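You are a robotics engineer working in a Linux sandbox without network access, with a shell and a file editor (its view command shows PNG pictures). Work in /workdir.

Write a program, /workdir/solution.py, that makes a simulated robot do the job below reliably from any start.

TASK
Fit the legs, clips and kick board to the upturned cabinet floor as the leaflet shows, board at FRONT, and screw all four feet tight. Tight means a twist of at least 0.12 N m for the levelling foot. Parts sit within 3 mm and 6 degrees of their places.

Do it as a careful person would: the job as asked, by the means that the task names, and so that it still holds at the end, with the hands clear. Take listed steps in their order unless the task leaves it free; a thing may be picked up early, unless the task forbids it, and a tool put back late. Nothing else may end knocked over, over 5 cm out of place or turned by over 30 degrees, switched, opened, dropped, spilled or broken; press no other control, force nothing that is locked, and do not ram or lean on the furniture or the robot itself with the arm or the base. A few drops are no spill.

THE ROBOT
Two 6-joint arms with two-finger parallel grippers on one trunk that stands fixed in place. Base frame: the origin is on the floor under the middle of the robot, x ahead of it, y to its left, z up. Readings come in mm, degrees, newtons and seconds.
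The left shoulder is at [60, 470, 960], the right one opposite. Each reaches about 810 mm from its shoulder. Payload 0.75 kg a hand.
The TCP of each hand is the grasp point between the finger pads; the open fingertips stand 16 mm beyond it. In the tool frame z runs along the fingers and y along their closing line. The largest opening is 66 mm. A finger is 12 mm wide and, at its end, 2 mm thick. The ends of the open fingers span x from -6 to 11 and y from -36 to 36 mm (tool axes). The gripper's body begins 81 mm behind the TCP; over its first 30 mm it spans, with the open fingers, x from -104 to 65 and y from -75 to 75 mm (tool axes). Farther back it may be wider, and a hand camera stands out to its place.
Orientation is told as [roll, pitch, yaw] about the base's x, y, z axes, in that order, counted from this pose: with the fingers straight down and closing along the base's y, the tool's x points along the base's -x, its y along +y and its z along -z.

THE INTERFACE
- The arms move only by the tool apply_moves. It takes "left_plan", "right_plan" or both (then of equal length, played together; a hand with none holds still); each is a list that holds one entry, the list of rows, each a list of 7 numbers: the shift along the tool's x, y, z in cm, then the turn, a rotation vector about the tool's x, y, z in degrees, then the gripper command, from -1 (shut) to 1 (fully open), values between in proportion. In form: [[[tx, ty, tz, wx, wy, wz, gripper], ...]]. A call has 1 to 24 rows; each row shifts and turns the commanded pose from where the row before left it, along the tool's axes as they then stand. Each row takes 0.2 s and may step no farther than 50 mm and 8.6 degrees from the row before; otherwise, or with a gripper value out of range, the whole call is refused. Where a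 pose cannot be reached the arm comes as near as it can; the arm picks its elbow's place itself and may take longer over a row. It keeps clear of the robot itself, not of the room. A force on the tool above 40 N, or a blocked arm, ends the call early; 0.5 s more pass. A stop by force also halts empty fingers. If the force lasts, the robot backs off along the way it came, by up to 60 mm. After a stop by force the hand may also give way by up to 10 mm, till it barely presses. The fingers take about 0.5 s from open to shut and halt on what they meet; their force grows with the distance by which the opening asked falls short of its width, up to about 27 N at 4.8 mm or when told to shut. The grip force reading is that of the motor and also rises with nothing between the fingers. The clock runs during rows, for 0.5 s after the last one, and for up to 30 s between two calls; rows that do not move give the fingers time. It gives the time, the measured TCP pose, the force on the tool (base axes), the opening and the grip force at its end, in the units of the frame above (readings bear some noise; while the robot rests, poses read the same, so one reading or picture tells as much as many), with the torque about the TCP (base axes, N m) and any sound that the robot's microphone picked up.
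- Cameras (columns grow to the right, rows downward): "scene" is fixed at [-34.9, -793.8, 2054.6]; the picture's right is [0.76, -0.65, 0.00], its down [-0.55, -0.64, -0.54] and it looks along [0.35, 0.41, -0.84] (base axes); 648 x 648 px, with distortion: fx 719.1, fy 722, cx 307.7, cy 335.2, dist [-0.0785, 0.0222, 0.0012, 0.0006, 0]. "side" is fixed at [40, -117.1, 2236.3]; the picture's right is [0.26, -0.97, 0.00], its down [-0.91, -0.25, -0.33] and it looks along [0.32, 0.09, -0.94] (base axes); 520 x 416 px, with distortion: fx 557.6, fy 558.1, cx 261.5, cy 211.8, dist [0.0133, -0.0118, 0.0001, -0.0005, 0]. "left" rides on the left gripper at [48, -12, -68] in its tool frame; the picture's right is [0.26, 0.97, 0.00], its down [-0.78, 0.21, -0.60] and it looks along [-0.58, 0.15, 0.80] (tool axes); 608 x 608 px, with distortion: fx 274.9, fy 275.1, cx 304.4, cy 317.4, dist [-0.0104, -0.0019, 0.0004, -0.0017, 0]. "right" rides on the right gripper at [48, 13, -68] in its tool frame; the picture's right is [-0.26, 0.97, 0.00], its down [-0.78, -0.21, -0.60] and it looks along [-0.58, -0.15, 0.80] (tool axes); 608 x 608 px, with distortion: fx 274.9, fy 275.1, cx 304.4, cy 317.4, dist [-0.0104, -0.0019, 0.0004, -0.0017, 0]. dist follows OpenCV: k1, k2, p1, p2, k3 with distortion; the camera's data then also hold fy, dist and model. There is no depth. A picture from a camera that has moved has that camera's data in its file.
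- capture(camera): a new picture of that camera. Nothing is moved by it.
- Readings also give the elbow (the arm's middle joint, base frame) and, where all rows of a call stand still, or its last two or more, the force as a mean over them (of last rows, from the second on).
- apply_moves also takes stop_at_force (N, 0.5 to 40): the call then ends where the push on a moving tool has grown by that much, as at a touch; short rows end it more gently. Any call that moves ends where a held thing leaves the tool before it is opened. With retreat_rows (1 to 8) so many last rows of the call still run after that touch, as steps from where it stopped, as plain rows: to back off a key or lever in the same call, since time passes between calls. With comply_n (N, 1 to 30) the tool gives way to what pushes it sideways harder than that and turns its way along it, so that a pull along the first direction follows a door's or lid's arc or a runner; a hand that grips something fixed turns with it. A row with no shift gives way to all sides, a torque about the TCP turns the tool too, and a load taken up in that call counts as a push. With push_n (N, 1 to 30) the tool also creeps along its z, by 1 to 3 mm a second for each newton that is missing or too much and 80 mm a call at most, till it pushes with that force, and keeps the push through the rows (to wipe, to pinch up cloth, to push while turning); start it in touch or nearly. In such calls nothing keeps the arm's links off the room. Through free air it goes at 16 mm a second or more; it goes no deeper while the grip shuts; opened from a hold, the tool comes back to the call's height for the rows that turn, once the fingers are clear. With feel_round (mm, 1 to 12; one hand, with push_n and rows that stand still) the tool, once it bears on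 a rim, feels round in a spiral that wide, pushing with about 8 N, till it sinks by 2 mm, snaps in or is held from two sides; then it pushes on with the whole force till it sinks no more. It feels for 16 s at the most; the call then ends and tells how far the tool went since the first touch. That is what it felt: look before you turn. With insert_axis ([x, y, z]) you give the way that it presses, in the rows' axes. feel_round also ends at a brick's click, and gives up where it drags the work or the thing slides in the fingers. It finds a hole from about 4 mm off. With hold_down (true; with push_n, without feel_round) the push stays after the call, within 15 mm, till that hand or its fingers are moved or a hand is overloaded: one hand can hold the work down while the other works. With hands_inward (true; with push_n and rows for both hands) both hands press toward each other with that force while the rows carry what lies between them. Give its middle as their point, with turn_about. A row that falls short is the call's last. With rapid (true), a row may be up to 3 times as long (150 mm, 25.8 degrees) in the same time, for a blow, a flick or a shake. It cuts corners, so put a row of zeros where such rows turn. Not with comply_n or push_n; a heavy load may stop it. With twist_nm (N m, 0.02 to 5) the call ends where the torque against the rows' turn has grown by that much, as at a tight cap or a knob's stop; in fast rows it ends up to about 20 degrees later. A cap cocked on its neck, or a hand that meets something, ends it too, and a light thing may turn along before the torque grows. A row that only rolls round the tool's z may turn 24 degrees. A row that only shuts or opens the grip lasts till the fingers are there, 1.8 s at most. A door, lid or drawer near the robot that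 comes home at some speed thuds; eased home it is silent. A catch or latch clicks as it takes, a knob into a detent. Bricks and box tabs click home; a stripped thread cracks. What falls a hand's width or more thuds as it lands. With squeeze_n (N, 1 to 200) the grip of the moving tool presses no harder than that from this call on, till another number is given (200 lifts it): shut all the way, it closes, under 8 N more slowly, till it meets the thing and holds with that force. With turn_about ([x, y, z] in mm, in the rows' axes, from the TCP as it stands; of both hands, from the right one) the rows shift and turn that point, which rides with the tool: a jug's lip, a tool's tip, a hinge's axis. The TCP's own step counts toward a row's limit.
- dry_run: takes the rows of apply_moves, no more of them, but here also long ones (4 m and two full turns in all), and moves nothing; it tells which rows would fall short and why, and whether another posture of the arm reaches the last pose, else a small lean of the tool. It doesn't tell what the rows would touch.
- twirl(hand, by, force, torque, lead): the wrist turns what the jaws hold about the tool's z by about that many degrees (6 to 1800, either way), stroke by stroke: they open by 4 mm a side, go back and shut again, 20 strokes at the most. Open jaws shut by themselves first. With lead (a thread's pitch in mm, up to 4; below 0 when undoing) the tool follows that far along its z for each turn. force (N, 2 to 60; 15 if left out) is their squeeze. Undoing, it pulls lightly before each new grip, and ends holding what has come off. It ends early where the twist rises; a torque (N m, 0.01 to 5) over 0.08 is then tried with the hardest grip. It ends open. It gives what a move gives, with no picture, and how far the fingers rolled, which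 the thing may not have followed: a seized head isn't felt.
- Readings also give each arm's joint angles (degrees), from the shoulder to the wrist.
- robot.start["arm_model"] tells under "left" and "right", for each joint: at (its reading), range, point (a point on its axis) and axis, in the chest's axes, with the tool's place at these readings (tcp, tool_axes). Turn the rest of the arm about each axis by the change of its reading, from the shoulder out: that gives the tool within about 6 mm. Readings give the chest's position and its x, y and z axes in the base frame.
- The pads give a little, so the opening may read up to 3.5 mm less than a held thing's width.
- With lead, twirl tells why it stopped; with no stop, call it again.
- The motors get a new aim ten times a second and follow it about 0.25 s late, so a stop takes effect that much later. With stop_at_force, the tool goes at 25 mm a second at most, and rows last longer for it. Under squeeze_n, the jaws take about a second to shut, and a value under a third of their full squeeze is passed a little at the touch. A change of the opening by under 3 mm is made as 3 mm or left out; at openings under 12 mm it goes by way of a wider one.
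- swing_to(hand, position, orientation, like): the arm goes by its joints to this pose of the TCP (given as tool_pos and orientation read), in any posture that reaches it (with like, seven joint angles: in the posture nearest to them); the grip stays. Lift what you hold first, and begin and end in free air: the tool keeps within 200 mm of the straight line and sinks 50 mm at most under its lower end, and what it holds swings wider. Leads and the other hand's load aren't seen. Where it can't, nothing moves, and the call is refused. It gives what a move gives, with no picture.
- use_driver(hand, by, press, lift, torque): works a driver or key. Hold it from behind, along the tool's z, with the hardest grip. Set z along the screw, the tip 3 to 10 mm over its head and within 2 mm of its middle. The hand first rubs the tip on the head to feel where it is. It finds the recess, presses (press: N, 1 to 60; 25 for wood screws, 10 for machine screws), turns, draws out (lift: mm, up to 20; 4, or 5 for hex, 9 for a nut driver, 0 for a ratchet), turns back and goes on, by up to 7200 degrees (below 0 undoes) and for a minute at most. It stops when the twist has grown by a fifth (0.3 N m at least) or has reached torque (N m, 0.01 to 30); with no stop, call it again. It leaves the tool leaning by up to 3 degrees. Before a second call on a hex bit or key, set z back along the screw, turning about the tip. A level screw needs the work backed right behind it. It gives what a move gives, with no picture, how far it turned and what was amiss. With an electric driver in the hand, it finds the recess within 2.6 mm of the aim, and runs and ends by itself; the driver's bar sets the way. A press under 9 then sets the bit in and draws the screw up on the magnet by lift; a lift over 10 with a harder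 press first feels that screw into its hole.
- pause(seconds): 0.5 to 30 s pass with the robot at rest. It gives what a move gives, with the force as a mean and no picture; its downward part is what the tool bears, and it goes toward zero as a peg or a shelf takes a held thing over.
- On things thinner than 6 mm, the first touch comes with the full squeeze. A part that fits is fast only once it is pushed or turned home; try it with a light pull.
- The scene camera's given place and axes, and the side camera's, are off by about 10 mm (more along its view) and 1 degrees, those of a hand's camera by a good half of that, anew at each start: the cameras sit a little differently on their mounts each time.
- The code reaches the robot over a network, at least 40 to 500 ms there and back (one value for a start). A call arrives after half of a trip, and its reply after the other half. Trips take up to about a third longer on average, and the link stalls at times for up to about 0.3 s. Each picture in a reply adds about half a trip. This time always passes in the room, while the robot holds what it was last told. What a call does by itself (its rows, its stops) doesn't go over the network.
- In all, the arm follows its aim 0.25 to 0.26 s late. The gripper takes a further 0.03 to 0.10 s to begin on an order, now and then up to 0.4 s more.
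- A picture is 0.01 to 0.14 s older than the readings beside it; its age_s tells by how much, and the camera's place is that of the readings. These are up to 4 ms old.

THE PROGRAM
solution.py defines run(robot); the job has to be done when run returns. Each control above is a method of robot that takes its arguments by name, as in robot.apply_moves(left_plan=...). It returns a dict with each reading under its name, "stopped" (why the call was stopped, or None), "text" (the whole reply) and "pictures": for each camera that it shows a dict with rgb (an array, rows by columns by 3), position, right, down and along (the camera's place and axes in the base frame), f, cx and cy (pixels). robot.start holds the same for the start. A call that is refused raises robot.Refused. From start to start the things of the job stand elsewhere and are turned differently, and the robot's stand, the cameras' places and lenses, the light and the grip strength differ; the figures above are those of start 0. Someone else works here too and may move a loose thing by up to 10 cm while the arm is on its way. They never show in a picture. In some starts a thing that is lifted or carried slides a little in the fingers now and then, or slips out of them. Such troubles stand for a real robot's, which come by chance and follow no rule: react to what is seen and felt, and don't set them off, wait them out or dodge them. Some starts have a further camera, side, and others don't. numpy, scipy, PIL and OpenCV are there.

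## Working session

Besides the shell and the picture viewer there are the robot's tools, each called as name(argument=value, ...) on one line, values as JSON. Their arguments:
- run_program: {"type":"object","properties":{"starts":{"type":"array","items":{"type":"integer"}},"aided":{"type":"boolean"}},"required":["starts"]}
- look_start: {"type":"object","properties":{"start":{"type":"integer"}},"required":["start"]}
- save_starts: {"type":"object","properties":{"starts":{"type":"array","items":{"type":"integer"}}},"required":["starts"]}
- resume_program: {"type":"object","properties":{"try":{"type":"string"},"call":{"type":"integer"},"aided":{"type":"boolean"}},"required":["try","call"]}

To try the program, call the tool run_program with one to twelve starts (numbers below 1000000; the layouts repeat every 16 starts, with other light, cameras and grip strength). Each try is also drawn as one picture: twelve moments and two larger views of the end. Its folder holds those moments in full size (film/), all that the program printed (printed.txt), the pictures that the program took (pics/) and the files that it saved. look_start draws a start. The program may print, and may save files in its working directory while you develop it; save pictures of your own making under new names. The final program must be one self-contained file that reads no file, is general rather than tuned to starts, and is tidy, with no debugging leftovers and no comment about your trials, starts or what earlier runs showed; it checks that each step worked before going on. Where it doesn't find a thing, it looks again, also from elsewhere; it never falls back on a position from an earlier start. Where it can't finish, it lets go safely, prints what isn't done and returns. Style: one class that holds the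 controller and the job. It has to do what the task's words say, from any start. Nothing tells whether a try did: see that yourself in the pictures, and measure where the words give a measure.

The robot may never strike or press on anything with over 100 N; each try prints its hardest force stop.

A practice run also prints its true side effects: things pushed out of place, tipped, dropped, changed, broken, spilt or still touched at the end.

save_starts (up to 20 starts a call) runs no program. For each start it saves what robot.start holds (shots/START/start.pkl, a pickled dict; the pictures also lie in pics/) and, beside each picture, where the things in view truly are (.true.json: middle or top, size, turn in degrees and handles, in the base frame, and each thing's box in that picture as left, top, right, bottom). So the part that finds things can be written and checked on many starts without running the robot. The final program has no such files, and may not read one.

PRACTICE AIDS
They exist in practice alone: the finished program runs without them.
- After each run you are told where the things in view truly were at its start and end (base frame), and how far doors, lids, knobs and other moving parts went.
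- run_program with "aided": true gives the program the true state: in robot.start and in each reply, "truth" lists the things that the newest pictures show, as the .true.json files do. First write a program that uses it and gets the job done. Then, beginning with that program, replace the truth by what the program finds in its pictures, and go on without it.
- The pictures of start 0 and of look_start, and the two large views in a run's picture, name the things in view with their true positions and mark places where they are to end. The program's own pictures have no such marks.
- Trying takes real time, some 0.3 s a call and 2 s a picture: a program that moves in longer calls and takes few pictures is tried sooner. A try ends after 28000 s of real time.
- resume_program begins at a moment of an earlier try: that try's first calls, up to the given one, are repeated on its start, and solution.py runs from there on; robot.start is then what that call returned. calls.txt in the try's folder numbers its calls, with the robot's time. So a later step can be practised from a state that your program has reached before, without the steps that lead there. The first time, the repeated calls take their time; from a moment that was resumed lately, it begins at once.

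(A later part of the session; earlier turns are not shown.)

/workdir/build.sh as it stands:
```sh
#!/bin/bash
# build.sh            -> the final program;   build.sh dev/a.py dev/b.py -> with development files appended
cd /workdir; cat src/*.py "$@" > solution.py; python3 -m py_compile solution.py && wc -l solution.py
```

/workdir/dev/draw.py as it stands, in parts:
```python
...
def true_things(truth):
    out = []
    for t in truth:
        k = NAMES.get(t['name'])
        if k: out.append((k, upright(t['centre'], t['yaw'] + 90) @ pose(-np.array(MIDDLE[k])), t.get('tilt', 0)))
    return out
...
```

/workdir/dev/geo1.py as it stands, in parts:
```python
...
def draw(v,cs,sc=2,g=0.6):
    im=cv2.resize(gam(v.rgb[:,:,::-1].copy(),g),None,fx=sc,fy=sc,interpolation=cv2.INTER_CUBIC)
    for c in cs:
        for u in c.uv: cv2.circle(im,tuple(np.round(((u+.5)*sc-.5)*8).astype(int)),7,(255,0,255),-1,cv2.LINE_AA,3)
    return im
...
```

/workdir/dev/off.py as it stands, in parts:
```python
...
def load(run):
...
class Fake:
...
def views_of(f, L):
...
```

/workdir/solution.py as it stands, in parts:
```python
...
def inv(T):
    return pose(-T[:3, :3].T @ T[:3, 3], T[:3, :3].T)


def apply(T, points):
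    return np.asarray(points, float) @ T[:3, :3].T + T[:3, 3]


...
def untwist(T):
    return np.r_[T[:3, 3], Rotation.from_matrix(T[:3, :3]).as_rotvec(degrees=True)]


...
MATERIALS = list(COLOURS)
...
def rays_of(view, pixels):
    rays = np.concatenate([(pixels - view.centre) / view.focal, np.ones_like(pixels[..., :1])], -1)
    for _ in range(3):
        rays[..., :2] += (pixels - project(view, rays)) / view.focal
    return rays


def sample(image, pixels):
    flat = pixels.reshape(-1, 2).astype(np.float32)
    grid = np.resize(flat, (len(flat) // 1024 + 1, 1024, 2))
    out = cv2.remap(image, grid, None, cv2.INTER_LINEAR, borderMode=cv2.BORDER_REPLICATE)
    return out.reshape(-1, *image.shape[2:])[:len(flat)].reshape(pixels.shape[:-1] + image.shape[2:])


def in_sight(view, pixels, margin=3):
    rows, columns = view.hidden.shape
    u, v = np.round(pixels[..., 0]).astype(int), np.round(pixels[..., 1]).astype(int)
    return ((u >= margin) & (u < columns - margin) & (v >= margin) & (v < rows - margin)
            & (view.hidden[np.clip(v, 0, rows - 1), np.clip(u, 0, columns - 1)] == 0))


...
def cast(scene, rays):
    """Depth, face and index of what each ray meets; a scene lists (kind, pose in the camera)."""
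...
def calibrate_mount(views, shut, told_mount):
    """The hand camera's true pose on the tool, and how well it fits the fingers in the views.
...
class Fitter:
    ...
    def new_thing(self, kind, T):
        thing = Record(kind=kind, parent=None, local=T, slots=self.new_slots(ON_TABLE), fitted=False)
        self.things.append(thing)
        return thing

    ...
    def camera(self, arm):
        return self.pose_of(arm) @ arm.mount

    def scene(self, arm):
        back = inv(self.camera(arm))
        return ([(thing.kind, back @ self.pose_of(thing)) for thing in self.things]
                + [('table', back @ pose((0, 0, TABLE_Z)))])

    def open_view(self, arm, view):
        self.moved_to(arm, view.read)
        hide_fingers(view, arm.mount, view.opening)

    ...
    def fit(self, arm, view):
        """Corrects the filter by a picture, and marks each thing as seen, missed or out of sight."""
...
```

run_program(starts=[1,2,3,5,6,7,8,9,11,13,14,15])

```text
start 1: the program ran to its end; ended at 37 s after 27 calls; force stops 0; side effects: none; picture: runs/007_start1/film.png
truly, at the start (base frame, mm): cabinet floor panel middle [577.0, 83.0, 769.0], turned -91.0 degrees; cabinet leg middle [384.0, -78.0, 793.0], turned -64.0 degrees; cabinet leg middle [376.0, -183.0, 793.0], turned -107.0 degrees; cabinet leg middle [491.0, -125.0, 793.0], turned -78.0 degrees; cabinet leg middle [478.0, -217.0, 793.0], turned -98.0 degrees; kick board clip middle [427.0, 428.0, 757.0], turned -63.0 degrees; kick board clip middle [619.0, 372.0, 757.0], turned -78.0 degrees; oak kick board middle [520.0, 282.0, 804.0], turned -179.0 degrees; levelling foot middle [590.0, -122.0, 768.0], turned -86.0 degrees; levelling foot middle [575.0, -215.0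, 768.0], turned -91.0 degrees; levelling foot middle [674.0, -110.0, 768.0], turned -85.0 degrees; levelling foot middle [685.0, -197.0, 768.0], turned -91.0 degrees; board rest middle [520.0, 289.0, 763.0], turned -179.0 degrees
truly, at the end (base frame, mm): cabinet floor panel middle [577.0, 83.0, 769.0], turned -91.0 degrees; cabinet leg middle [384.0, -78.0, 793.0], turned -64.0 degrees; cabinet leg middle [376.0, -183.0, 793.0], turned -107.0 degrees; cabinet leg middle [491.0, -125.0, 793.0], turned -78.0 degrees; cabinet leg middle [478.0, -217.0, 793.0], turned -98.0 degrees; kick board clip middle [427.0, 428.0, 757.0], turned -63.0 degrees; kick board clip middle [619.0, 372.0, 757.0], turned -78.0 degrees; oak kick board middle [520.0, 282.0, 804.0], turned -179.0 degrees; levelling foot middle [590.0, -122.0, 768.0], turned -86.0 degrees; levelling foot middle [575.0, -215.0, 768.0], turned -91.0 degrees; levelling foot middle [674.0, -110.0, 768.0], turned -85.0 degrees; levelling foot middle [685.0, -197.0, 768.0], turned -91.0 degrees; bearing ring middle [430.0, 525.0, 754.0], turned -90.0 degrees; bearing ring middle [430.0, 610.0, 754.0], turned -90.0 degrees; cartridge nut middle [520.0, 525.0, 759.0], turned -90.0 degrees; faucet cartridge middle [518.0, 610.0, 782.0], turned -90.0 degrees

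start 2: the program ran to its end; ended at 34 s after 27 calls; force stops 0; side effects: none; picture: runs/007_start2/film.png
truly, at the start (base frame, mm): cabinet floor panel middle [537.0, -7.0, 769.0], turned -95.0 degrees; cabinet leg middle [406.0, -221.0, 793.0], turned -78.0 degrees; cabinet leg middle [425.0, -313.0, 793.0], turned -106.0 degrees; cabinet leg middle [488.0, -209.0, 793.0], turned -80.0 degrees; cabinet leg middle [497.0, -289.0, 793.0], turned -104.0 degrees; kick board clip middle [484.0, 350.0, 757.0], turned -115.0 degrees; kick board clip middle [585.0, 308.0, 757.0], turned -94.0 degrees; oak kick board middle [526.0, 220.0, 804.0], turned 180.0 degrees; levelling foot middle [566.0, -221.0, 768.0], turned -87.0 degrees; levelling foot middle [587.0, -298.0, 768.0], turned -98.0 degrees; levelling foot middle [642.0, -215.0, 768.0], turned -65.0 degrees; levelling foot middle [671.0, -296.0, 768.0], turned -85.0 degrees; board rest middle [526.0, 227.0, 763.0], turned 180.0 degrees
truly, at the end (base frame, mm): cabinet floor panel middle [537.0, -7.0, 769.0], turned -95.0 degrees; cabinet leg middle [406.0, -221.0, 793.0], turned -78.0 degrees; cabinet leg middle [425.0, -313.0, 793.0], turned -106.0 degrees; cabinet leg middle [488.0, -209.0, 793.0], turned -80.0 degrees; cabinet leg middle [497.0, -289.0, 793.0], turned -104.0 degrees; kick board clip middle [484.0, 350.0, 757.0], turned -115.0 degrees; kick board clip middle [585.0, 308.0, 757.0], turned -94.0 degrees; oak kick board middle [526.0, 220.0, 804.0], turned 180.0 degrees; levelling foot middle [566.0, -221.0, 768.0], turned -87.0 degrees; levelling foot middle [587.0, -298.0, 768.0], turned -98.0 degrees; levelling foot middle [642.0, -215.0, 768.0], turned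 -65.0 degrees; levelling foot middle [671.0, -296.0, 768.0], turned -85.0 degrees; bearing ring middle [430.0, 425.0, 754.0], turned -90.0 degrees; bearing ring middle [430.0, 510.0, 754.0], turned -90.0 degrees; faucet cartridge middle [518.0, 510.0, 782.0], turned -90.0 degrees; cartridge nut middle [520.0, 425.0, 759.0], turned -90.0 degrees

start 3: the program ran to its end; ended at 34 s after 27 calls; force stops 0; side effects: none; picture: runs/007_start3/film.png
truly, at the start (base frame, mm): cabinet floor panel middle [567.0, 49.0, 769.0], turned -88.0 degrees; cabinet leg middle [386.0, -143.0, 793.0], turned -56.0 degrees; cabinet leg middle [380.0, -237.0, 793.0], turned -83.0 degrees; cabinet leg middle [465.0, -162.0, 793.0], turned -108.0 degrees; cabinet leg middle [476.0, -266.0, 793.0], turned -87.0 degrees; kick board clip middle [472.0, 397.0, 757.0], turned -65.0 degrees; kick board clip middle [603.0, 374.0, 757.0], turned -91.0 degrees; oak kick board middle [494.0, 253.0, 804.0], turned -173.0 degrees; levelling foot middle [560.0, -162.0, 768.0], turned -75.0 degrees; levelling foot middle [565.0, -266.0, 768.0], turned -81.0 degrees; levelling foot middle [656.0, -176.0, 768.0], turned -92.0 degrees; levelling foot middle [700.0, -262.0, 768.0], turned -77.0 degrees; board rest middle [493.0, 260.0, 763.0], turned -173.0 degrees; bearing ring middle [430.0, 475.0, 754.0], turned -90.0 degrees; cartridge nut middle [520.0, 475.0, 759.0], turned -90.0 degrees; bearing ring middle [430.0, 560.0, 754.0], turned -90.0 degrees
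truly, at the end (base frame, mm): cabinet floor panel middle [567.0, 49.0, 769.0], turned -88.0 degrees; cabinet leg middle [386.0, -143.0, 793.0], turned -56.0 degrees; cabinet leg middle [380.0, -237.0, 793.0], turned -83.0 degrees; cabinet leg middle [465.0, -162.0, 793.0], turned -108.0 degrees; cabinet leg middle [476.0, -266.0, 793.0], turned -87.0 degrees; kick board clip middle [472.0, 397.0, 757.0], turned -65.0 degrees; kick board clip middle [603.0, 374.0, 757.0], turned -91.0 degrees; oak kick board middle [494.0, 253.0, 804.0], turned -173.0 degrees; levelling foot middle [560.0, -162.0, 768.0], turned -75.0 degrees; levelling foot middle [565.0, -266.0, 768.0], turned -81.0 degrees; levelling foot middle [656.0, -176.0, 768.0], turned -92.0 degrees; levelling foot middle [700.0, -262.0, 768.0], turned -77.0 degrees; bearing ring middle [430.0, 475.0, 754.0], turned -90.0 degrees; bearing ring middle [430.0, 560.0, 754.0], turned -90.0 degrees; cartridge nut middle [520.0, 475.0, 759.0], turned -90.0 degrees; board rest middle [493.0, 260.0, 763.0], turned -173.0 degrees

start 5: the program ran to its end; ended at 40 s after 27 calls; force stops 0; side effects: none; picture: runs/007_start5/film.png
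truly, at the start (base frame, mm): cabinet floor panel middle [540.0, 33.0, 769.0], turned -85.0 degrees; cabinet leg middle [384.0, -166.0, 793.0], turned -113.0 degrees; cabinet leg middle [396.0, -256.0, 793.0], turned -75.0 degrees; cabinet leg middle [467.0, -170.0, 793.0], turned -87.0 degrees; cabinet leg middle [469.0, -263.0, 793.0], turned -98.0 degrees; kick board clip middle [471.0, 380.0, 757.0], turned -117.0 degrees; kick board clip middle [613.0, 385.0, 757.0], turned -114.0 degrees; oak kick board middle [557.0, 268.0, 804.0], turned -179.0 degrees; levelling foot middle [597.0, -181.0, 768.0], turned -87.0 degrees; levelling foot middle [542.0, -254.0, 768.0], turned -88.0 degrees; levelling foot middle [674.0, -170.0, 768.0], turned -105.0 degrees; levelling foot middle [617.0, -253.0, 768.0], turned -99.0 degrees
truly, at the end (base frame, mm): cabinet floor panel middle [540.0, 33.0, 769.0], turned -85.0 degrees; cabinet leg middle [384.0, -166.0, 793.0], turned -113.0 degrees; cabinet leg middle [396.0, -256.0, 793.0], turned -75.0 degrees; cabinet leg middle [467.0, -170.0, 793.0], turned -87.0 degrees; cabinet leg middle [469.0, -263.0, 793.0], turned -98.0 degrees; kick board clip middle [471.0, 380.0, 757.0], turned -117.0 degrees; kick board clip middle [613.0, 385.0, 757.0], turned -114.0 degrees; oak kick board middle [557.0, 268.0, 804.0], turned -179.0 degrees; levelling foot middle [597.0, -181.0, 768.0], turned -87.0 degrees; levelling foot middle [542.0, -254.0, 768.0], turned -88.0 degrees; levelling foot middle [674.0, -170.0, 768.0], turned -105.0 degrees; levelling foot middle [617.0, -253.0, 768.0], turned -99.0 degrees; bearing ring middle [430.0, 475.0, 754.0], turned -90.0 degrees; bearing ring middle [430.0, 560.0, 754.0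], turned -90.0 degrees; cartridge nut middle [520.0, 475.0, 759.0], turned -90.0 degrees; faucet cartridge middle [518.0, 560.0, 782.0], turned -90.0 degrees

start 6: the program ran to its end; ended at 38 s after 27 calls; force stops 0; side effects: none; picture: runs/007_start6/film.png
truly, at the start (base frame, mm): cabinet floor panel middle [534.0, -12.0, 769.0], turned -85.0 degrees; cabinet leg middle [430.0, -206.0, 793.0], turned -95.0 degrees; cabinet leg middle [425.0, -311.0, 793.0], turned -90.0 degrees; cabinet leg middle [492.0, -224.0, 793.0], turned -89.0 degrees; cabinet leg middle [495.0, -317.0, 793.0], turned -111.0 degrees; kick board clip middle [436.0, 316.0, 757.0], turned -117.0 degrees; kick board clip middle [539.0, 319.0, 757.0], turned -56.0 degrees; oak kick board middle [495.0, 191.0, 804.0], turned -177.0 degrees; levelling foot middle [562.0, -210.0, 768.0], turned -88.0 degrees; levelling foot middle [582.0, -307.0, 768.0], turned -121.0 degrees; levelling foot middle [639.0, -219.0, 768.0], turned -87.0 degrees; levelling foot middle [696.0, -324.0, 768.0], turned -92.0 degrees; board rest middle [495.0, 197.0, 763.0], turned -177.0 degrees; bearing ring middle [430.0, 425.0, 754.0], turned -90.0 degrees; cartridge nut middle [520.0, 425.0, 759.0], turned -90.0 degrees
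truly, at the end (base frame, mm): cabinet floor panel middle [534.0, -12.0, 769.0], turned -85.0 degrees; cabinet leg middle [430.0, -206.0, 793.0], turned -95.0 degrees; cabinet leg middle [425.0, -311.0, 793.0], turned -90.0 degrees; cabinet leg middle [492.0, -224.0, 793.0], turned -89.0 degrees; cabinet leg middle [495.0, -317.0, 793.0], turned -111.0 degrees; kick board clip middle [436.0, 316.0, 757.0], turned -117.0 degrees; kick board clip middle [539.0, 319.0, 757.0], turned -56.0 degrees; oak kick board middle [495.0, 191.0, 804.0], turned -177.0 degrees; levelling foot middle [562.0, -210.0, 768.0], turned -88.0 degrees; levelling foot middle [582.0, -307.0, 768.0], turned -121.0 degrees; levelling foot middle [639.0, -219.0, 768.0], turned -87.0 degrees; levelling foot middle [696.0, -324.0, 768.0], turned -92.0 degrees; bearing ring middle [430.0, 425.0, 754.0], turned -90.0 degrees; bearing ring middle [430.0, 510.0, 754.0], turned -90.0 degrees; faucet cartridge middle [518.0, 510.0, 782.0], turned -90.0 degrees; cartridge nut middle [520.0, 425.0, 759.0], turned -90.0 degrees

start 7: the program ran to its end; ended at 45 s after 27 calls; force stops 0; side effects: none; picture: runs/007_start7/film.png
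truly, at the start (base frame, mm): cabinet floor panel middle [560.0, -7.0, 769.0], turned -82.0 degrees; cabinet leg middle [412.0, -215.0, 793.0], turned -96.0 degrees; cabinet leg middle [414.0, -285.0, 793.0], turned -103.0 degrees; cabinet leg middle [491.0, -208.0, 793.0], turned -96.0 degrees; cabinet leg middle [502.0, -300.0, 793.0], turned -82.0 degrees; kick board clip middle [464.0, 299.0, 757.0], turned -75.0 degrees; kick board clip middle [559.0, 317.0, 757.0], turned -119.0 degrees; oak kick board middle [526.0, 201.0, 804.0], turned 175.0 degrees; levelling foot middle [596.0, -220.0, 768.0], turned -85.0 degrees; levelling foot middle [589.0, -306.0, 768.0], turned -92.0 degrees; levelling foot middle [692.0, -226.0, 768.0], turned -92.0 degrees; levelling foot middle [689.0, -296.0, 768.0], turned -92.0 degrees; board rest middle [527.0, 208.0, 763.0], turned 175.0 degrees
truly, at the end (base frame, mm): cabinet floor panel middle [560.0, -7.0, 769.0], turned -82.0 degrees; cabinet leg middle [412.0, -215.0, 793.0], turned -96.0 degrees; cabinet leg middle [414.0, -285.0, 793.0], turned -103.0 degrees; cabinet leg middle [491.0, -208.0, 793.0], turned -96.0 degrees; cabinet leg middle [502.0, -300.0, 793.0], turned -82.0 degrees; kick board clip middle [464.0, 299.0, 757.0], turned -75.0 degrees; kick board clip middle [559.0, 317.0, 757.0], turned -119.0 degrees; oak kick board middle [526.0, 201.0, 804.0], turned 175.0 degrees; levelling foot middle [596.0, -220.0, 768.0], turned -85.0 degrees; levelling foot middle [589.0, -306.0, 768.0], turned -92.0 degrees; levelling foot middle [692.0, -226.0, 768.0], turned -92.0 degrees; levelling foot middle [689.0, -296.0, 768.0], turned -92.0 degrees; bearing ring middle [430.0, 425.0, 754.0], turned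 -90.0 degrees; bearing ring middle [430.0, 510.0, 754.0], turned -90.0 degrees; faucet cartridge middle [518.0, 510.0, 782.0], turned -90.0 degrees; cartridge nut middle [520.0, 425.0, 759.0], turned -90.0 degrees

start 8: the program ran to its end; ended at 37 s after 27 calls; force stops 0; side effects: none; picture: runs/007_start8/film.png
truly, at the start (base frame, mm): cabinet floor panel middle [559.0, 4.0, 769.0], turned -94.0 degrees; cabinet leg middle [429.0, -200.0, 793.0], turned -93.0 degrees; cabinet leg middle [405.0, -283.0, 793.0], turned -88.0 degrees; cabinet leg middle [500.0, -217.0, 793.0], turned -83.0 degrees; cabinet leg middle [500.0, -320.0, 793.0], turned -94.0 degrees; kick board clip middle [415.0, 302.0, 757.0], turned -76.0 degrees; kick board clip middle [572.0, 323.0, 757.0], turned -120.0 degrees; oak kick board middle [516.0, 209.0, 804.0], turned 177.0 degrees; levelling foot middle [591.0, -204.0, 768.0], turned -101.0 degrees; levelling foot middle [591.0, -297.0, 768.0], turned -97.0 degrees; levelling foot middle [665.0, -215.0, 768.0], turned -90.0 degrees; levelling foot middle [775.0, -283.0, 768.0], turned -117.0 degrees; board rest middle [516.0, 216.0, 763.0], turned 177.0 degrees; bearing ring middle [430.0, 425.0, 754.0], turned -90.0 degrees; cartridge nut middle [520.0, 425.0, 759.0], turned -90.0 degrees
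truly, at the end (base frame, mm): cabinet floor panel middle [559.0, 4.0, 769.0], turned -94.0 degrees; cabinet leg middle [429.0, -200.0, 793.0], turned -93.0 degrees; cabinet leg middle [405.0, -283.0, 793.0], turned -88.0 degrees; cabinet leg middle [500.0, -217.0, 793.0], turned -83.0 degrees; cabinet leg middle [500.0, -320.0, 793.0], turned -94.0 degrees; kick board clip middle [415.0, 302.0, 757.0], turned -76.0 degrees; kick board clip middle [572.0, 323.0, 757.0], turned -120.0 degrees; oak kick board middle [516.0, 209.0, 804.0], turned 177.0 degrees; levelling foot middle [591.0, -204.0, 768.0], turned -101.0 degrees; levelling foot middle [591.0, -297.0, 768.0], turned -97.0 degrees; levelling foot middle [665.0, -215.0, 768.0], turned -90.0 degrees; levelling foot middle [775.0, -283.0, 768.0], turned -117.0 degrees; bearing ring middle [430.0, 425.0, 754.0], turned -90.0 degrees; bearing ring middle [430.0, 510.0, 754.0], turned -90.0 degrees; faucet cartridge middle [518.0, 510.0, 782.0], turned -90.0 degrees; cartridge nut middle [520.0, 425.0, 759.0], turned -90.0 degrees

start 9: the program ran to its end; ended at 43 s after 27 calls; force stops 0; side effects: none; picture: runs/007_start9/film.png
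truly, at the start (base frame, mm): cabinet floor panel middle [564.0, -10.0, 769.0], turned -82.0 degrees; cabinet leg middle [374.0, -103.0, 793.0], turned -80.0 degrees; cabinet leg middle [370.0, -196.0, 793.0], turned -85.0 degrees; cabinet leg middle [466.0, -225.0, 793.0], turned -97.0 degrees; cabinet leg middle [450.0, -316.0, 793.0], turned -81.0 degrees; kick board clip middle [501.0, 294.0, 757.0], turned -89.0 degrees; kick board clip middle [633.0, 309.0, 757.0], turned -99.0 degrees; oak kick board middle [509.0, 213.0, 804.0], turned 178.0 degrees; levelling foot middle [553.0, -218.0, 768.0], turned -96.0 degrees; levelling foot middle [589.0, -290.0, 768.0], turned -90.0 degrees; levelling foot middle [648.0, -221.0, 768.0], turned -89.0 degrees; levelling foot middle [675.0, -316.0, 768.0], turned -72.0 degrees; board rest middle [509.0, 220.0, 763.0], turned 178.0 degrees; bearing ring middle [430.0, 425.0, 754.0], turned -90.0 degrees
truly, at the end (base frame, mm): cabinet floor panel middle [564.0, -10.0, 769.0], turned -82.0 degrees; cabinet leg middle [374.0, -103.0, 793.0], turned -80.0 degrees; cabinet leg middle [370.0, -196.0, 793.0], turned -85.0 degrees; cabinet leg middle [466.0, -225.0, 793.0], turned -97.0 degrees; cabinet leg middle [450.0, -316.0, 793.0], turned -81.0 degrees; kick board clip middle [501.0, 294.0, 757.0], turned -89.0 degrees; kick board clip middle [633.0, 309.0, 757.0], turned -99.0 degrees; oak kick board middle [509.0, 213.0, 804.0], turned 178.0 degrees; levelling foot middle [553.0, -218.0, 768.0], turned -96.0 degrees; levelling foot middle [589.0, -290.0, 768.0], turned -90.0 degrees; levelling foot middle [648.0, -221.0, 768.0], turned -89.0 degrees; levelling foot middle [675.0, -316.0, 768.0], turned -72.0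 degrees; bearing ring middle [430.0, 425.0, 754.0], turned -90.0 degrees; bearing ring middle [430.0, 510.0, 754.0], turned -90.0 degrees; faucet cartridge middle [518.0, 510.0, 782.0], turned -90.0 degrees; cartridge nut middle [520.0, 425.0, 759.0], turned -90.0 degrees

start 11: the program ran to its end; ended at 32 s after 27 calls; force stops 0; side effects: none; picture: runs/007_start11/film.png
truly, at the start (base frame, mm): cabinet floor panel middle [520.0, -9.0, 769.0], turned -87.0 degrees; cabinet leg middle [407.0, -224.0, 793.0], turned -86.0 degrees; cabinet leg middle [417.0, -328.0, 793.0], turned -92.0 degrees; cabinet leg middle [479.0, -208.0, 793.0], turned -94.0 degrees; cabinet leg middle [508.0, -304.0, 793.0], turned -107.0 degrees; kick board clip middle [419.0, 286.0, 757.0], turned -97.0 degrees; kick board clip middle [560.0, 321.0, 757.0], turned -59.0 degrees; oak kick board middle [565.0, 208.0, 804.0], turned -174.0 degrees; levelling foot middle [574.0, -209.0, 768.0], turned -88.0 degrees; levelling foot middle [578.0, -320.0, 768.0], turned -89.0 degrees; levelling foot middle [695.0, -209.0, 768.0], turned -83.0 degrees; levelling foot middle [722.0, -295.0, 768.0], turned -61.0 degrees; board rest middle [565.0, 214.0, 763.0], turned -174.0 degrees; bearing ring middle [430.0, 425.0, 754.0], turned -90.0 degrees; cartridge nut middle [520.0, 425.0, 759.0], turned -90.0 degrees
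truly, at the end (base frame, mm): cabinet floor panel middle [520.0, -9.0, 769.0], turned -87.0 degrees; cabinet leg middle [407.0, -224.0, 793.0], turned -86.0 degrees; cabinet leg middle [417.0, -328.0, 793.0], turned -92.0 degrees; cabinet leg middle [479.0, -208.0, 793.0], turned -94.0 degrees; cabinet leg middle [508.0, -304.0, 793.0], turned -107.0 degrees; kick board clip middle [419.0, 286.0, 757.0], turned -97.0 degrees; kick board clip middle [560.0, 321.0, 757.0], turned -59.0 degrees; oak kick board middle [565.0, 208.0, 804.0], turned -174.0 degrees; levelling foot middle [574.0, -209.0, 768.0], turned -88.0 degrees; levelling foot middle [578.0, -320.0, 768.0], turned -89.0 degrees; levelling foot middle [695.0, -209.0, 768.0], turned -83.0 degrees; levelling foot middle [722.0, -295.0, 768.0], turned -61.0 degrees; bearing ring middle [430.0, 425.0, 754.0], turned -90.0 degrees; bearing ring middle [430.0, 510.0, 754.0], turned -90.0 degrees; faucet cartridge middle [518.0, 510.0, 782.0], turned -90.0 degrees; cartridge nut middle [520.0, 425.0, 759.0], turned -90.0 degrees

start 13: the program ran to its end; ended at 39 s after 27 calls; force stops 0; side effects: none; picture: runs/007_start13/film.png
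truly, at the start (base frame, mm): cabinet floor panel middle [514.0, -11.0, 769.0], turned -93.0 degrees; cabinet leg middle [414.0, -215.0, 793.0], turned -61.0 degrees; cabinet leg middle [415.0, -318.0, 793.0], turned -85.0 degrees; cabinet leg middle [511.0, -211.0, 793.0], turned -85.0 degrees; cabinet leg middle [499.0, -329.0, 793.0], turned -85.0 degrees; kick board clip middle [449.0, 323.0, 757.0], turned -68.0 degrees; kick board clip middle [605.0, 306.0, 757.0], turned -107.0 degrees; oak kick board middle [571.0, 218.0, 804.0], turned -178.0 degrees; levelling foot middle [582.0, -219.0, 768.0], turned -92.0 degrees; levelling foot middle [587.0, -295.0, 768.0], turned -99.0 degrees; levelling foot middle [669.0, -221.0, 768.0], turned -89.0 degrees; levelling foot middle [744.0, -282.0, 768.0], turned -70.0 degrees; board rest middle [571.0, 224.0, 763.0], turned -178.0 degrees; bearing ring middle [430.0, 425.0, 754.0], turned -90.0 degrees; cartridge nut middle [520.0, 425.0, 759.0], turned -90.0 degrees; bearing ring middle [430.0, 510.0, 754.0], turned -90.0 degrees
truly, at the end (base frame, mm): cabinet floor panel middle [514.0, -11.0, 769.0], turned -93.0 degrees; cabinet leg middle [414.0, -215.0, 793.0], turned -61.0 degrees; cabinet leg middle [415.0, -318.0, 793.0], turned -85.0 degrees; cabinet leg middle [511.0, -211.0, 793.0], turned -85.0 degrees; cabinet leg middle [499.0, -329.0, 793.0], turned -85.0 degrees; kick board clip middle [449.0, 323.0, 757.0], turned -68.0 degrees; kick board clip middle [605.0, 306.0, 757.0], turned -107.0 degrees; oak kick board middle [571.0, 218.0, 804.0], turned -178.0 degrees; levelling foot middle [582.0, -219.0, 768.0], turned -92.0 degrees; levelling foot middle [587.0, -295.0, 768.0], turned -99.0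 degrees; levelling foot middle [669.0, -221.0, 768.0], turned -89.0 degrees; levelling foot middle [744.0, -282.0, 768.0], turned -70.0 degrees; bearing ring middle [430.0, 425.0, 754.0], turned -90.0 degrees; bearing ring middle [430.0, 510.0, 754.0], turned -90.0 degrees; faucet cartridge middle [518.0, 510.0, 782.0], turned -90.0 degrees; cartridge nut middle [520.0, 425.0, 759.0], turned -90.0 degrees

start 14: the program ran to its end; ended at 38 s after 27 calls; force stops 0; side effects: none; picture: runs/007_start14/film.png
truly, at the start (base frame, mm): cabinet floor panel middle [591.0, -64.0, 769.0], turned -86.0 degrees; cabinet leg middle [445.0, -265.0, 793.0], turned -84.0 degrees; cabinet leg middle [426.0, -331.0, 793.0], turned -99.0 degrees; cabinet leg middle [550.0, -268.0, 793.0], turned -89.0 degrees; cabinet leg middle [503.0, -340.0, 793.0], turned -107.0 degrees; kick board clip middle [488.0, 273.0, 757.0], turned -78.0 degrees; kick board clip middle [590.0, 287.0, 757.0], turned -87.0 degrees; oak kick board middle [572.0, 153.0, 804.0], turned 167.0 degrees; levelling foot middle [639.0, -276.0, 768.0], turned -99.0 degrees; levelling foot middle [637.0, -375.0, 768.0], turned -90.0 degrees; levelling foot middle [734.0, -265.0, 768.0], turned -80.0 degrees; levelling foot middle [726.0, -347.0, 768.0], turned -73.0 degrees; board rest middle [574.0, 159.0, 763.0], turned 167.0 degrees; bearing ring middle [480.0, 375.0, 754.0], turned -90.0 degrees; cartridge nut middle [570.0, 375.0, 759.0], turned -90.0 degrees
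truly, at the end (base frame, mm): cabinet floor panel middle [591.0, -64.0, 769.0], turned -86.0 degrees; cabinet leg middle [445.0, -265.0, 793.0], turned -84.0 degrees; cabinet leg middle [426.0, -331.0, 793.0], turned -99.0 degrees; cabinet leg middle [550.0, -268.0, 793.0], turned -89.0 degrees; cabinet leg middle [503.0, -340.0, 793.0], turned -107.0 degrees; kick board clip middle [488.0, 273.0, 757.0], turned -78.0 degrees; kick board clip middle [590.0, 287.0, 757.0], turned -87.0 degrees; oak kick board middle [572.0, 153.0, 804.0], turned 167.0 degrees; levelling foot middle [639.0, -276.0, 768.0], turned -99.0 degrees; levelling foot middle [637.0, -375.0, 768.0], turned -90.0 degrees; levelling foot middle [734.0, -265.0, 768.0], turned -80.0 degrees; levelling foot middle [726.0, -347.0, 768.0], turned -73.0 degrees; bearing ring middle [480.0, 460.0, 754.0], turned -90.0 degrees; bearing ring middle [480.0, 375.0, 754.0], turned -90.0 degrees; faucet cartridge middle [568.0, 460.0, 782.0], turned -90.0 degrees; cartridge nut middle [570.0, 375.0, 759.0], turned -90.0 degrees

start 15: the program ran to its end; ended at 39 s after 27 calls; force stops 0; side effects: none; picture: runs/007_start15/film.png
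truly, at the start (base frame, mm): cabinet floor panel middle [494.0, -3.0, 769.0], turned -84.0 degrees; cabinet leg middle [377.0, -204.0, 793.0], turned -96.0 degrees; cabinet leg middle [420.0, -282.0, 793.0], turned -125.0 degrees; cabinet leg middle [506.0, -210.0, 793.0], turned -85.0 degrees; cabinet leg middle [501.0, -299.0, 793.0], turned -110.0 degrees; kick board clip middle [427.0, 314.0, 757.0], turned -96.0 degrees; kick board clip middle [554.0, 322.0, 757.0], turned -108.0 degrees; oak kick board middle [502.0, 205.0, 804.0], turned 175.0 degrees; levelling foot middle [591.0, -228.0, 768.0], turned -82.0 degrees; levelling foot middle [586.0, -303.0, 768.0], turned -91.0 degrees; levelling foot middle [674.0, -229.0, 768.0], turned -89.0 degrees; levelling foot middle [754.0, -303.0, 768.0], turned -81.0 degrees; board rest middle [503.0, 212.0, 763.0], turned 175.0 degrees; bearing ring middle [430.0, 425.0, 754.0], turned -90.0 degrees; cartridge nut middle [520.0, 425.0, 759.0], turned -90.0 degrees
truly, at the end (base frame, mm): cabinet floor panel middle [494.0, -3.0, 769.0], turned -84.0 degrees; cabinet leg middle [377.0, -204.0, 793.0], turned -96.0 degrees; cabinet leg middle [420.0, -282.0, 793.0], turned -125.0 degrees; cabinet leg middle [506.0, -210.0, 793.0], turned -85.0 degrees; cabinet leg middle [501.0, -299.0, 793.0], turned -110.0 degrees; kick board clip middle [427.0, 314.0, 757.0], turned -96.0 degrees; kick board clip middle [554.0, 322.0, 757.0], turned -108.0 degrees; oak kick board middle [502.0, 205.0, 804.0], turned 175.0 degrees; levelling foot middle [591.0, -228.0, 768.0], turned -82.0 degrees; levelling foot middle [586.0, -303.0, 768.0], turned -91.0 degrees; levelling foot middle [674.0, -229.0, 768.0], turned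 -89.0 degrees; levelling foot middle [754.0, -303.0, 768.0], turned -81.0 degrees; bearing ring middle [430.0, 425.0, 754.0], turned -90.0 degrees; bearing ring middle [430.0, 510.0, 754.0], turned -90.0 degrees; faucet cartridge middle [518.0, 510.0, 782.0], turned -90.0 degrees; cartridge nut middle [520.0, 425.0, 759.0], turned -90.0 degrees
```

```bash
cd /workdir
cat >> dev/off.py <<'E'

def start_truth(n):
    import json
    T = {}
    for p in glob.glob(f'/workdir/shots/{n % 16}/pics/*.true.json'):
        for t in json.load(open(p))['things']: T[(t['name'], tuple(t['centre']))] = t
    tt = true_things(T.values()); tt.sort(key=lambda t: ['panel', 'board', 'rest', 'leg', 'foot', 'clip'].index(t[0]))
    return tt
E
cat > dev/t5.py <<'E'
exec(open('/workdir/dev/off.py').read())
S={}
for run in sorted(glob.glob('runs/007_*')):
    n=int(run.split('start')[1]); L=load(run); f=Fitter(Fake(L)); V=views_of(f,L); tt=start_truth(n)
    for k,T,_ in tt: f.new_thing(k,T)
    for arm in f.arms:
        vs=V[arm.side]; shut=vs.pop(1)
        arm.mount,sh=calibrate_mount(vs,shut,arm.told_mount); print(n,arm.side,untwist(inv(arm.told_mount)@arm.mount),round(sh,2),end=' ')
        for v in vs:
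            f.open_view(arm,v); s=f.fit(arm,v); print([t.kind for t in f.things if t.missed] or '',end='')
            px=np.mgrid[2:608:3,2:608:3].reshape(2,-1).T.astype(float); px=px[in_sight(v,px)]; rays=rays_of(v,px)
            d,face,idx=cast(f.scene(arm),rays); W=apply(f.camera(arm),rays*np.minimum(d,2000)[:,None])
            ok=(W[:,0]>385)&(W[:,0]<700)&(W[:,1]>-300)&(W[:,1]<370)
            c=np.log(sample(cv2.GaussianBlur(v.image,(0,0),1),px)+10); ref=np.median(c[ok&(face//2==3)],0)
            for fa in np.unique(face[ok]): S.setdefault(fa,[]).append((c[ok&(face==fa)]-ref)[::3 if fa//2 in (2,3) else 1])
            S.setdefault(99,[]).append(ref[None])
        print('err',arm.errors[3:9])
    print('    worst',max((round(float(np.linalg.norm(th.local[:3,3]-T[:3,3]-(f.things[0].local[:3,3]-tt[0][1][:3,3]))),1),k) for th,(k,T,_) in zip(f.things,tt)))
for fa in sorted(S):
    a=np.vstack(S[fa]); F=np.c_[a.mean(1),a[:,1]-(a[:,0]+a[:,2])/2,a[:,0]-a[:,2]]
    print(MATERIALS[fa//2] if fa<99 else 'ref',fa%2,len(a),*[f'{nm} {np.percentile(F[:,k],[5,25,50,75,95])}' for k,nm in enumerate(('L','G','RB'))])
E
python3 dev/t5.py
```

```text
1 left [ 4.08  0.35  0.43 -0.33  0.19  0.09] 0.88 err [-0.74 -0.14  0.34  2.33 -0.78 -2.88]
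1 right [-0.65 -0.49 -1.55 -0.02 -0.06  0.07] 0.95 ['foot']err [-0.68 -0.16 -0.08  2.05  0.49  1.94]
    worst (2.2, 'foot')
11 left [ -7.22  -1.73 -14.72   0.18   0.05  -0.1 ] 0.88 err [ 1.27 -0.36 -0.06 -3.85  0.68 -5.39]
11 right [ 7.52 -4.78 11.51  0.04 -0.72  0.52] 0.81 err [ 0.1  -1.05  0.59 -0.51 -1.72 -5.16]
    worst (2.5, 'leg')
13 left [ 3.99  0.89  6.08 -0.14  0.46 -0.48] 0.86 err [ 0.31  0.1  -0.24 -0.1   1.8   0.15]
13 right [-0.5  -0.65 -5.08  0.09 -0.07  0.28] 0.84 err [-0.55 -0.09  0.11  2.45 -0.46 -1.43]
    worst (2.2, 'leg')
14 left [ -0.63   0.4  -12.    -0.1    0.21   0.18] 0.95 err [-0.28 -0.02  0.03  1.09 -0.08  1.9 ]
14 right [-2.05  0.94 -9.24  0.12  0.14 -0.27] 0.87 err [ 0.16 -0.08  0.26  0.07 -1.3  -0.13]
    worst (1.7, 'foot')
15 left [-0.71 -3.69 -4.27 -0.02 -0.13 -0.02] 0.9 ['rest']err [-0.23 -0.    0.21  1.79  1.19  1.74]
15 right [-2.91 -2.64 -5.55 -0.25  0.07 -0.21] 0.88 err [-0.25  0.05 -0.32  1.11 -0.62 -1.84]
    worst (2.0, 'clip')
2 left [-0.88  7.17  3.08 -0.03  0.26 -0.13] 0.94 err [-0.37 -0.25  0.48  2.09  0.86 -1.81]
2 right [-0.57 -4.63 -0.17  0.51  0.15 -0.15] 0.88 err [ 0.45  0.18 -0.06 -1.05 -0.89  0.71]
    worst (2.7, 'leg')
3 left [-2.4   9.47  1.11  0.09 -0.06 -0.48] 0.91 err [ 0.11 -0.16  0.08 -0.76 -1.07 -1.41]
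3 right [ 1.56 -6.03 -3.69 -0.09 -0.39  0.02] 0.9 err [ 0.6   0.05  0.03 -0.94 -3.06 -0.06]
    worst (2.2, 'leg')
5 left [ -7.39 -10.31  20.82  -0.01   0.39  -0.13] 0.64 err [ 0.72 -0.43  0.13 -1.8   0.66  0.73]
5 right [ 1.12  1.53 -3.31  0.06  0.01  0.19] 0.93 err [ 0.07 -0.07 -0.14  0.54 -0.74  0.31]
    worst (3.2, 'leg')
6 left [ 2.05 -2.89 -4.52 -0.12 -0.05 -0.61] 0.94 err [ 0.11  0.05  0.2   0.78  1.24 -0.83]
6 right [ 1.17 -3.48  5.38  0.2   0.33 -0.24] 0.68 err [-0.14  0.05  0.13  0.6   0.78  1.34]
    worst (3.5, 'foot')
7 left [-0.59  1.91 -4.01  0.17 -0.06 -0.29] 0.87 err [ 0.32 -0.25 -0.15 -1.11 -0.35 -1.52]
7 right [ 0.7  -4.79 -7.45  0.19  0.13  0.4 ] 0.87 ['foot']['foot']err [ 0.35  0.1  -0.13 -0.38 -1.83 -1.47]
    worst (1.5, 'leg')
8 left [ -1.68   4.28 -11.18  -0.16  -0.02  -0.12] 0.85 ['foot']err [-0.8  -0.35  0.13  2.13 -1.38 -1.91]
8 right [-3.18 -6.94  0.39  0.56 -0.09  0.5 ] 0.88 err [ 0.27  0.31  0.02 -1.8   1.25  0.71]
    worst (2.1, 'leg')
9 left [-1.03 -1.16 18.26 -0.13 -0.01 -0.26] 0.88 ['rest']err [ 1.05 -0.19  0.01 -2.29  1.21  0.46]
9 right [ 3.47 -0.49  0.92  0.08  0.13 -0.24] 0.71 ['foot']['foot']err [-0.01 -0.1  -0.01  0.63  1.1  -0.47]
    worst (7.1, 'foot')
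black 0 15133 L [-1.36 -1.15 -0.97 -0.79 -0.46] G [-0.12 -0.11 -0.09 -0.07 -0.04] RB [-0.12 -0.05 -0.02  0.03  0.33]
black 1 36015 L [-1.37 -0.97 -0.69 -0.47 -0.15] G [-0.13 -0.12 -0.11 -0.09 -0.06] RB [-0.11 -0.07 -0.05 -0.    0.2 ]
rim 0 6081 L [-1.83 -1.55 -1.37 -1.15 -0.75] G [-0.13 -0.11 -0.1  -0.08 -0.05] RB [-0.07 -0.01  0.06  0.12  0.22]
rim 1 16549 L [-2.09 -1.53 -1.08 -0.76 -0.39] G [-0.14 -0.12 -0.11 -0.09 -0.07] RB [-0.11 -0.07 -0.02  0.03  0.14]
panel 0 5600 L [-0.92 -0.71 -0.55 -0.36 -0.07] G [-0.05 -0.03 -0.01  0.01  0.04] RB [0.19 0.32 0.41 0.48 0.57]
panel 1 75000 L [-0.33 -0.07  0.07  0.31  0.44] G [-0.08 -0.06 -0.04 -0.03  0.01] RB [0.26 0.38 0.42 0.49 0.58]
table 1 128989 L [-0.54 -0.17  0.    0.13  0.31] G [-0.08 -0.01  0.    0.01  0.04] RB [-0.06 -0.01  0.02  0.08  0.18]
oak 0 14071 L [-0.79 -0.57 -0.41 -0.26 -0.05] G [-0.09 -0.05 -0.03 -0.02  0.01] RB [0.27 0.47 0.59 0.68 0.79]
oak 1 25481 L [-0.3  -0.2  -0.11  0.07  0.45] G [-0.13 -0.1  -0.06 -0.04 -0.01] RB [0.07 0.36 0.65 0.77 0.86]
grey 0 5666 L [-1.04 -0.77 -0.53 -0.28 -0.02] G [-0.11 -0.1  -0.08 -0.06 -0.03] RB [-0.11 -0.08 -0.06 -0.03  0.02]
grey 1 10996 L [-0.29 -0.12  0.    0.06  0.22] G [-0.12 -0.12 -0.11 -0.11 -0.09] RB [-0.13 -0.11 -0.09 -0.07 -0.04]
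red 0 3934 L [-1.57 -1.21 -0.9  -0.57 -0.18] G [-0.56 -0.42 -0.34 -0.25 -0.14] RB [0.27 0.58 0.8  0.97 1.19]
red 1 3961 L [-0.61 -0.32 -0.22 -0.09  0.18] G [-0.48 -0.41 -0.35 -0.27 -0.15] RB [0.19 0.54 0.76 0.92 1.11]
steel 0 733 L [-0.74 -0.58 -0.41 -0.21  0.1 ] G [-0.11 -0.09 -0.07 -0.04 -0.  ] RB [-0.06  0.    0.08  0.17  0.34]
steel 1 1409 L [-0.37 -0.1   0.13  0.37  0.54] G [-0.14 -0.11 -0.1  -0.09 -0.06] RB [-0.09 -0.04  0.02  0.08  0.26]
blue 1 2275 L [-0.53 -0.35 -0.03  0.09  0.23] G [-0.22 -0.21 -0.2  -0.19 -0.16] RB [-0.95 -0.88 -0.78 -0.48 -0.16]
ref 1 96 L [4.55 4.71 4.87 5.04 5.17] G [0.07 0.1  0.11 0.12 0.14] RB [-0.15 -0.05 -0.    0.05  0.15]
```

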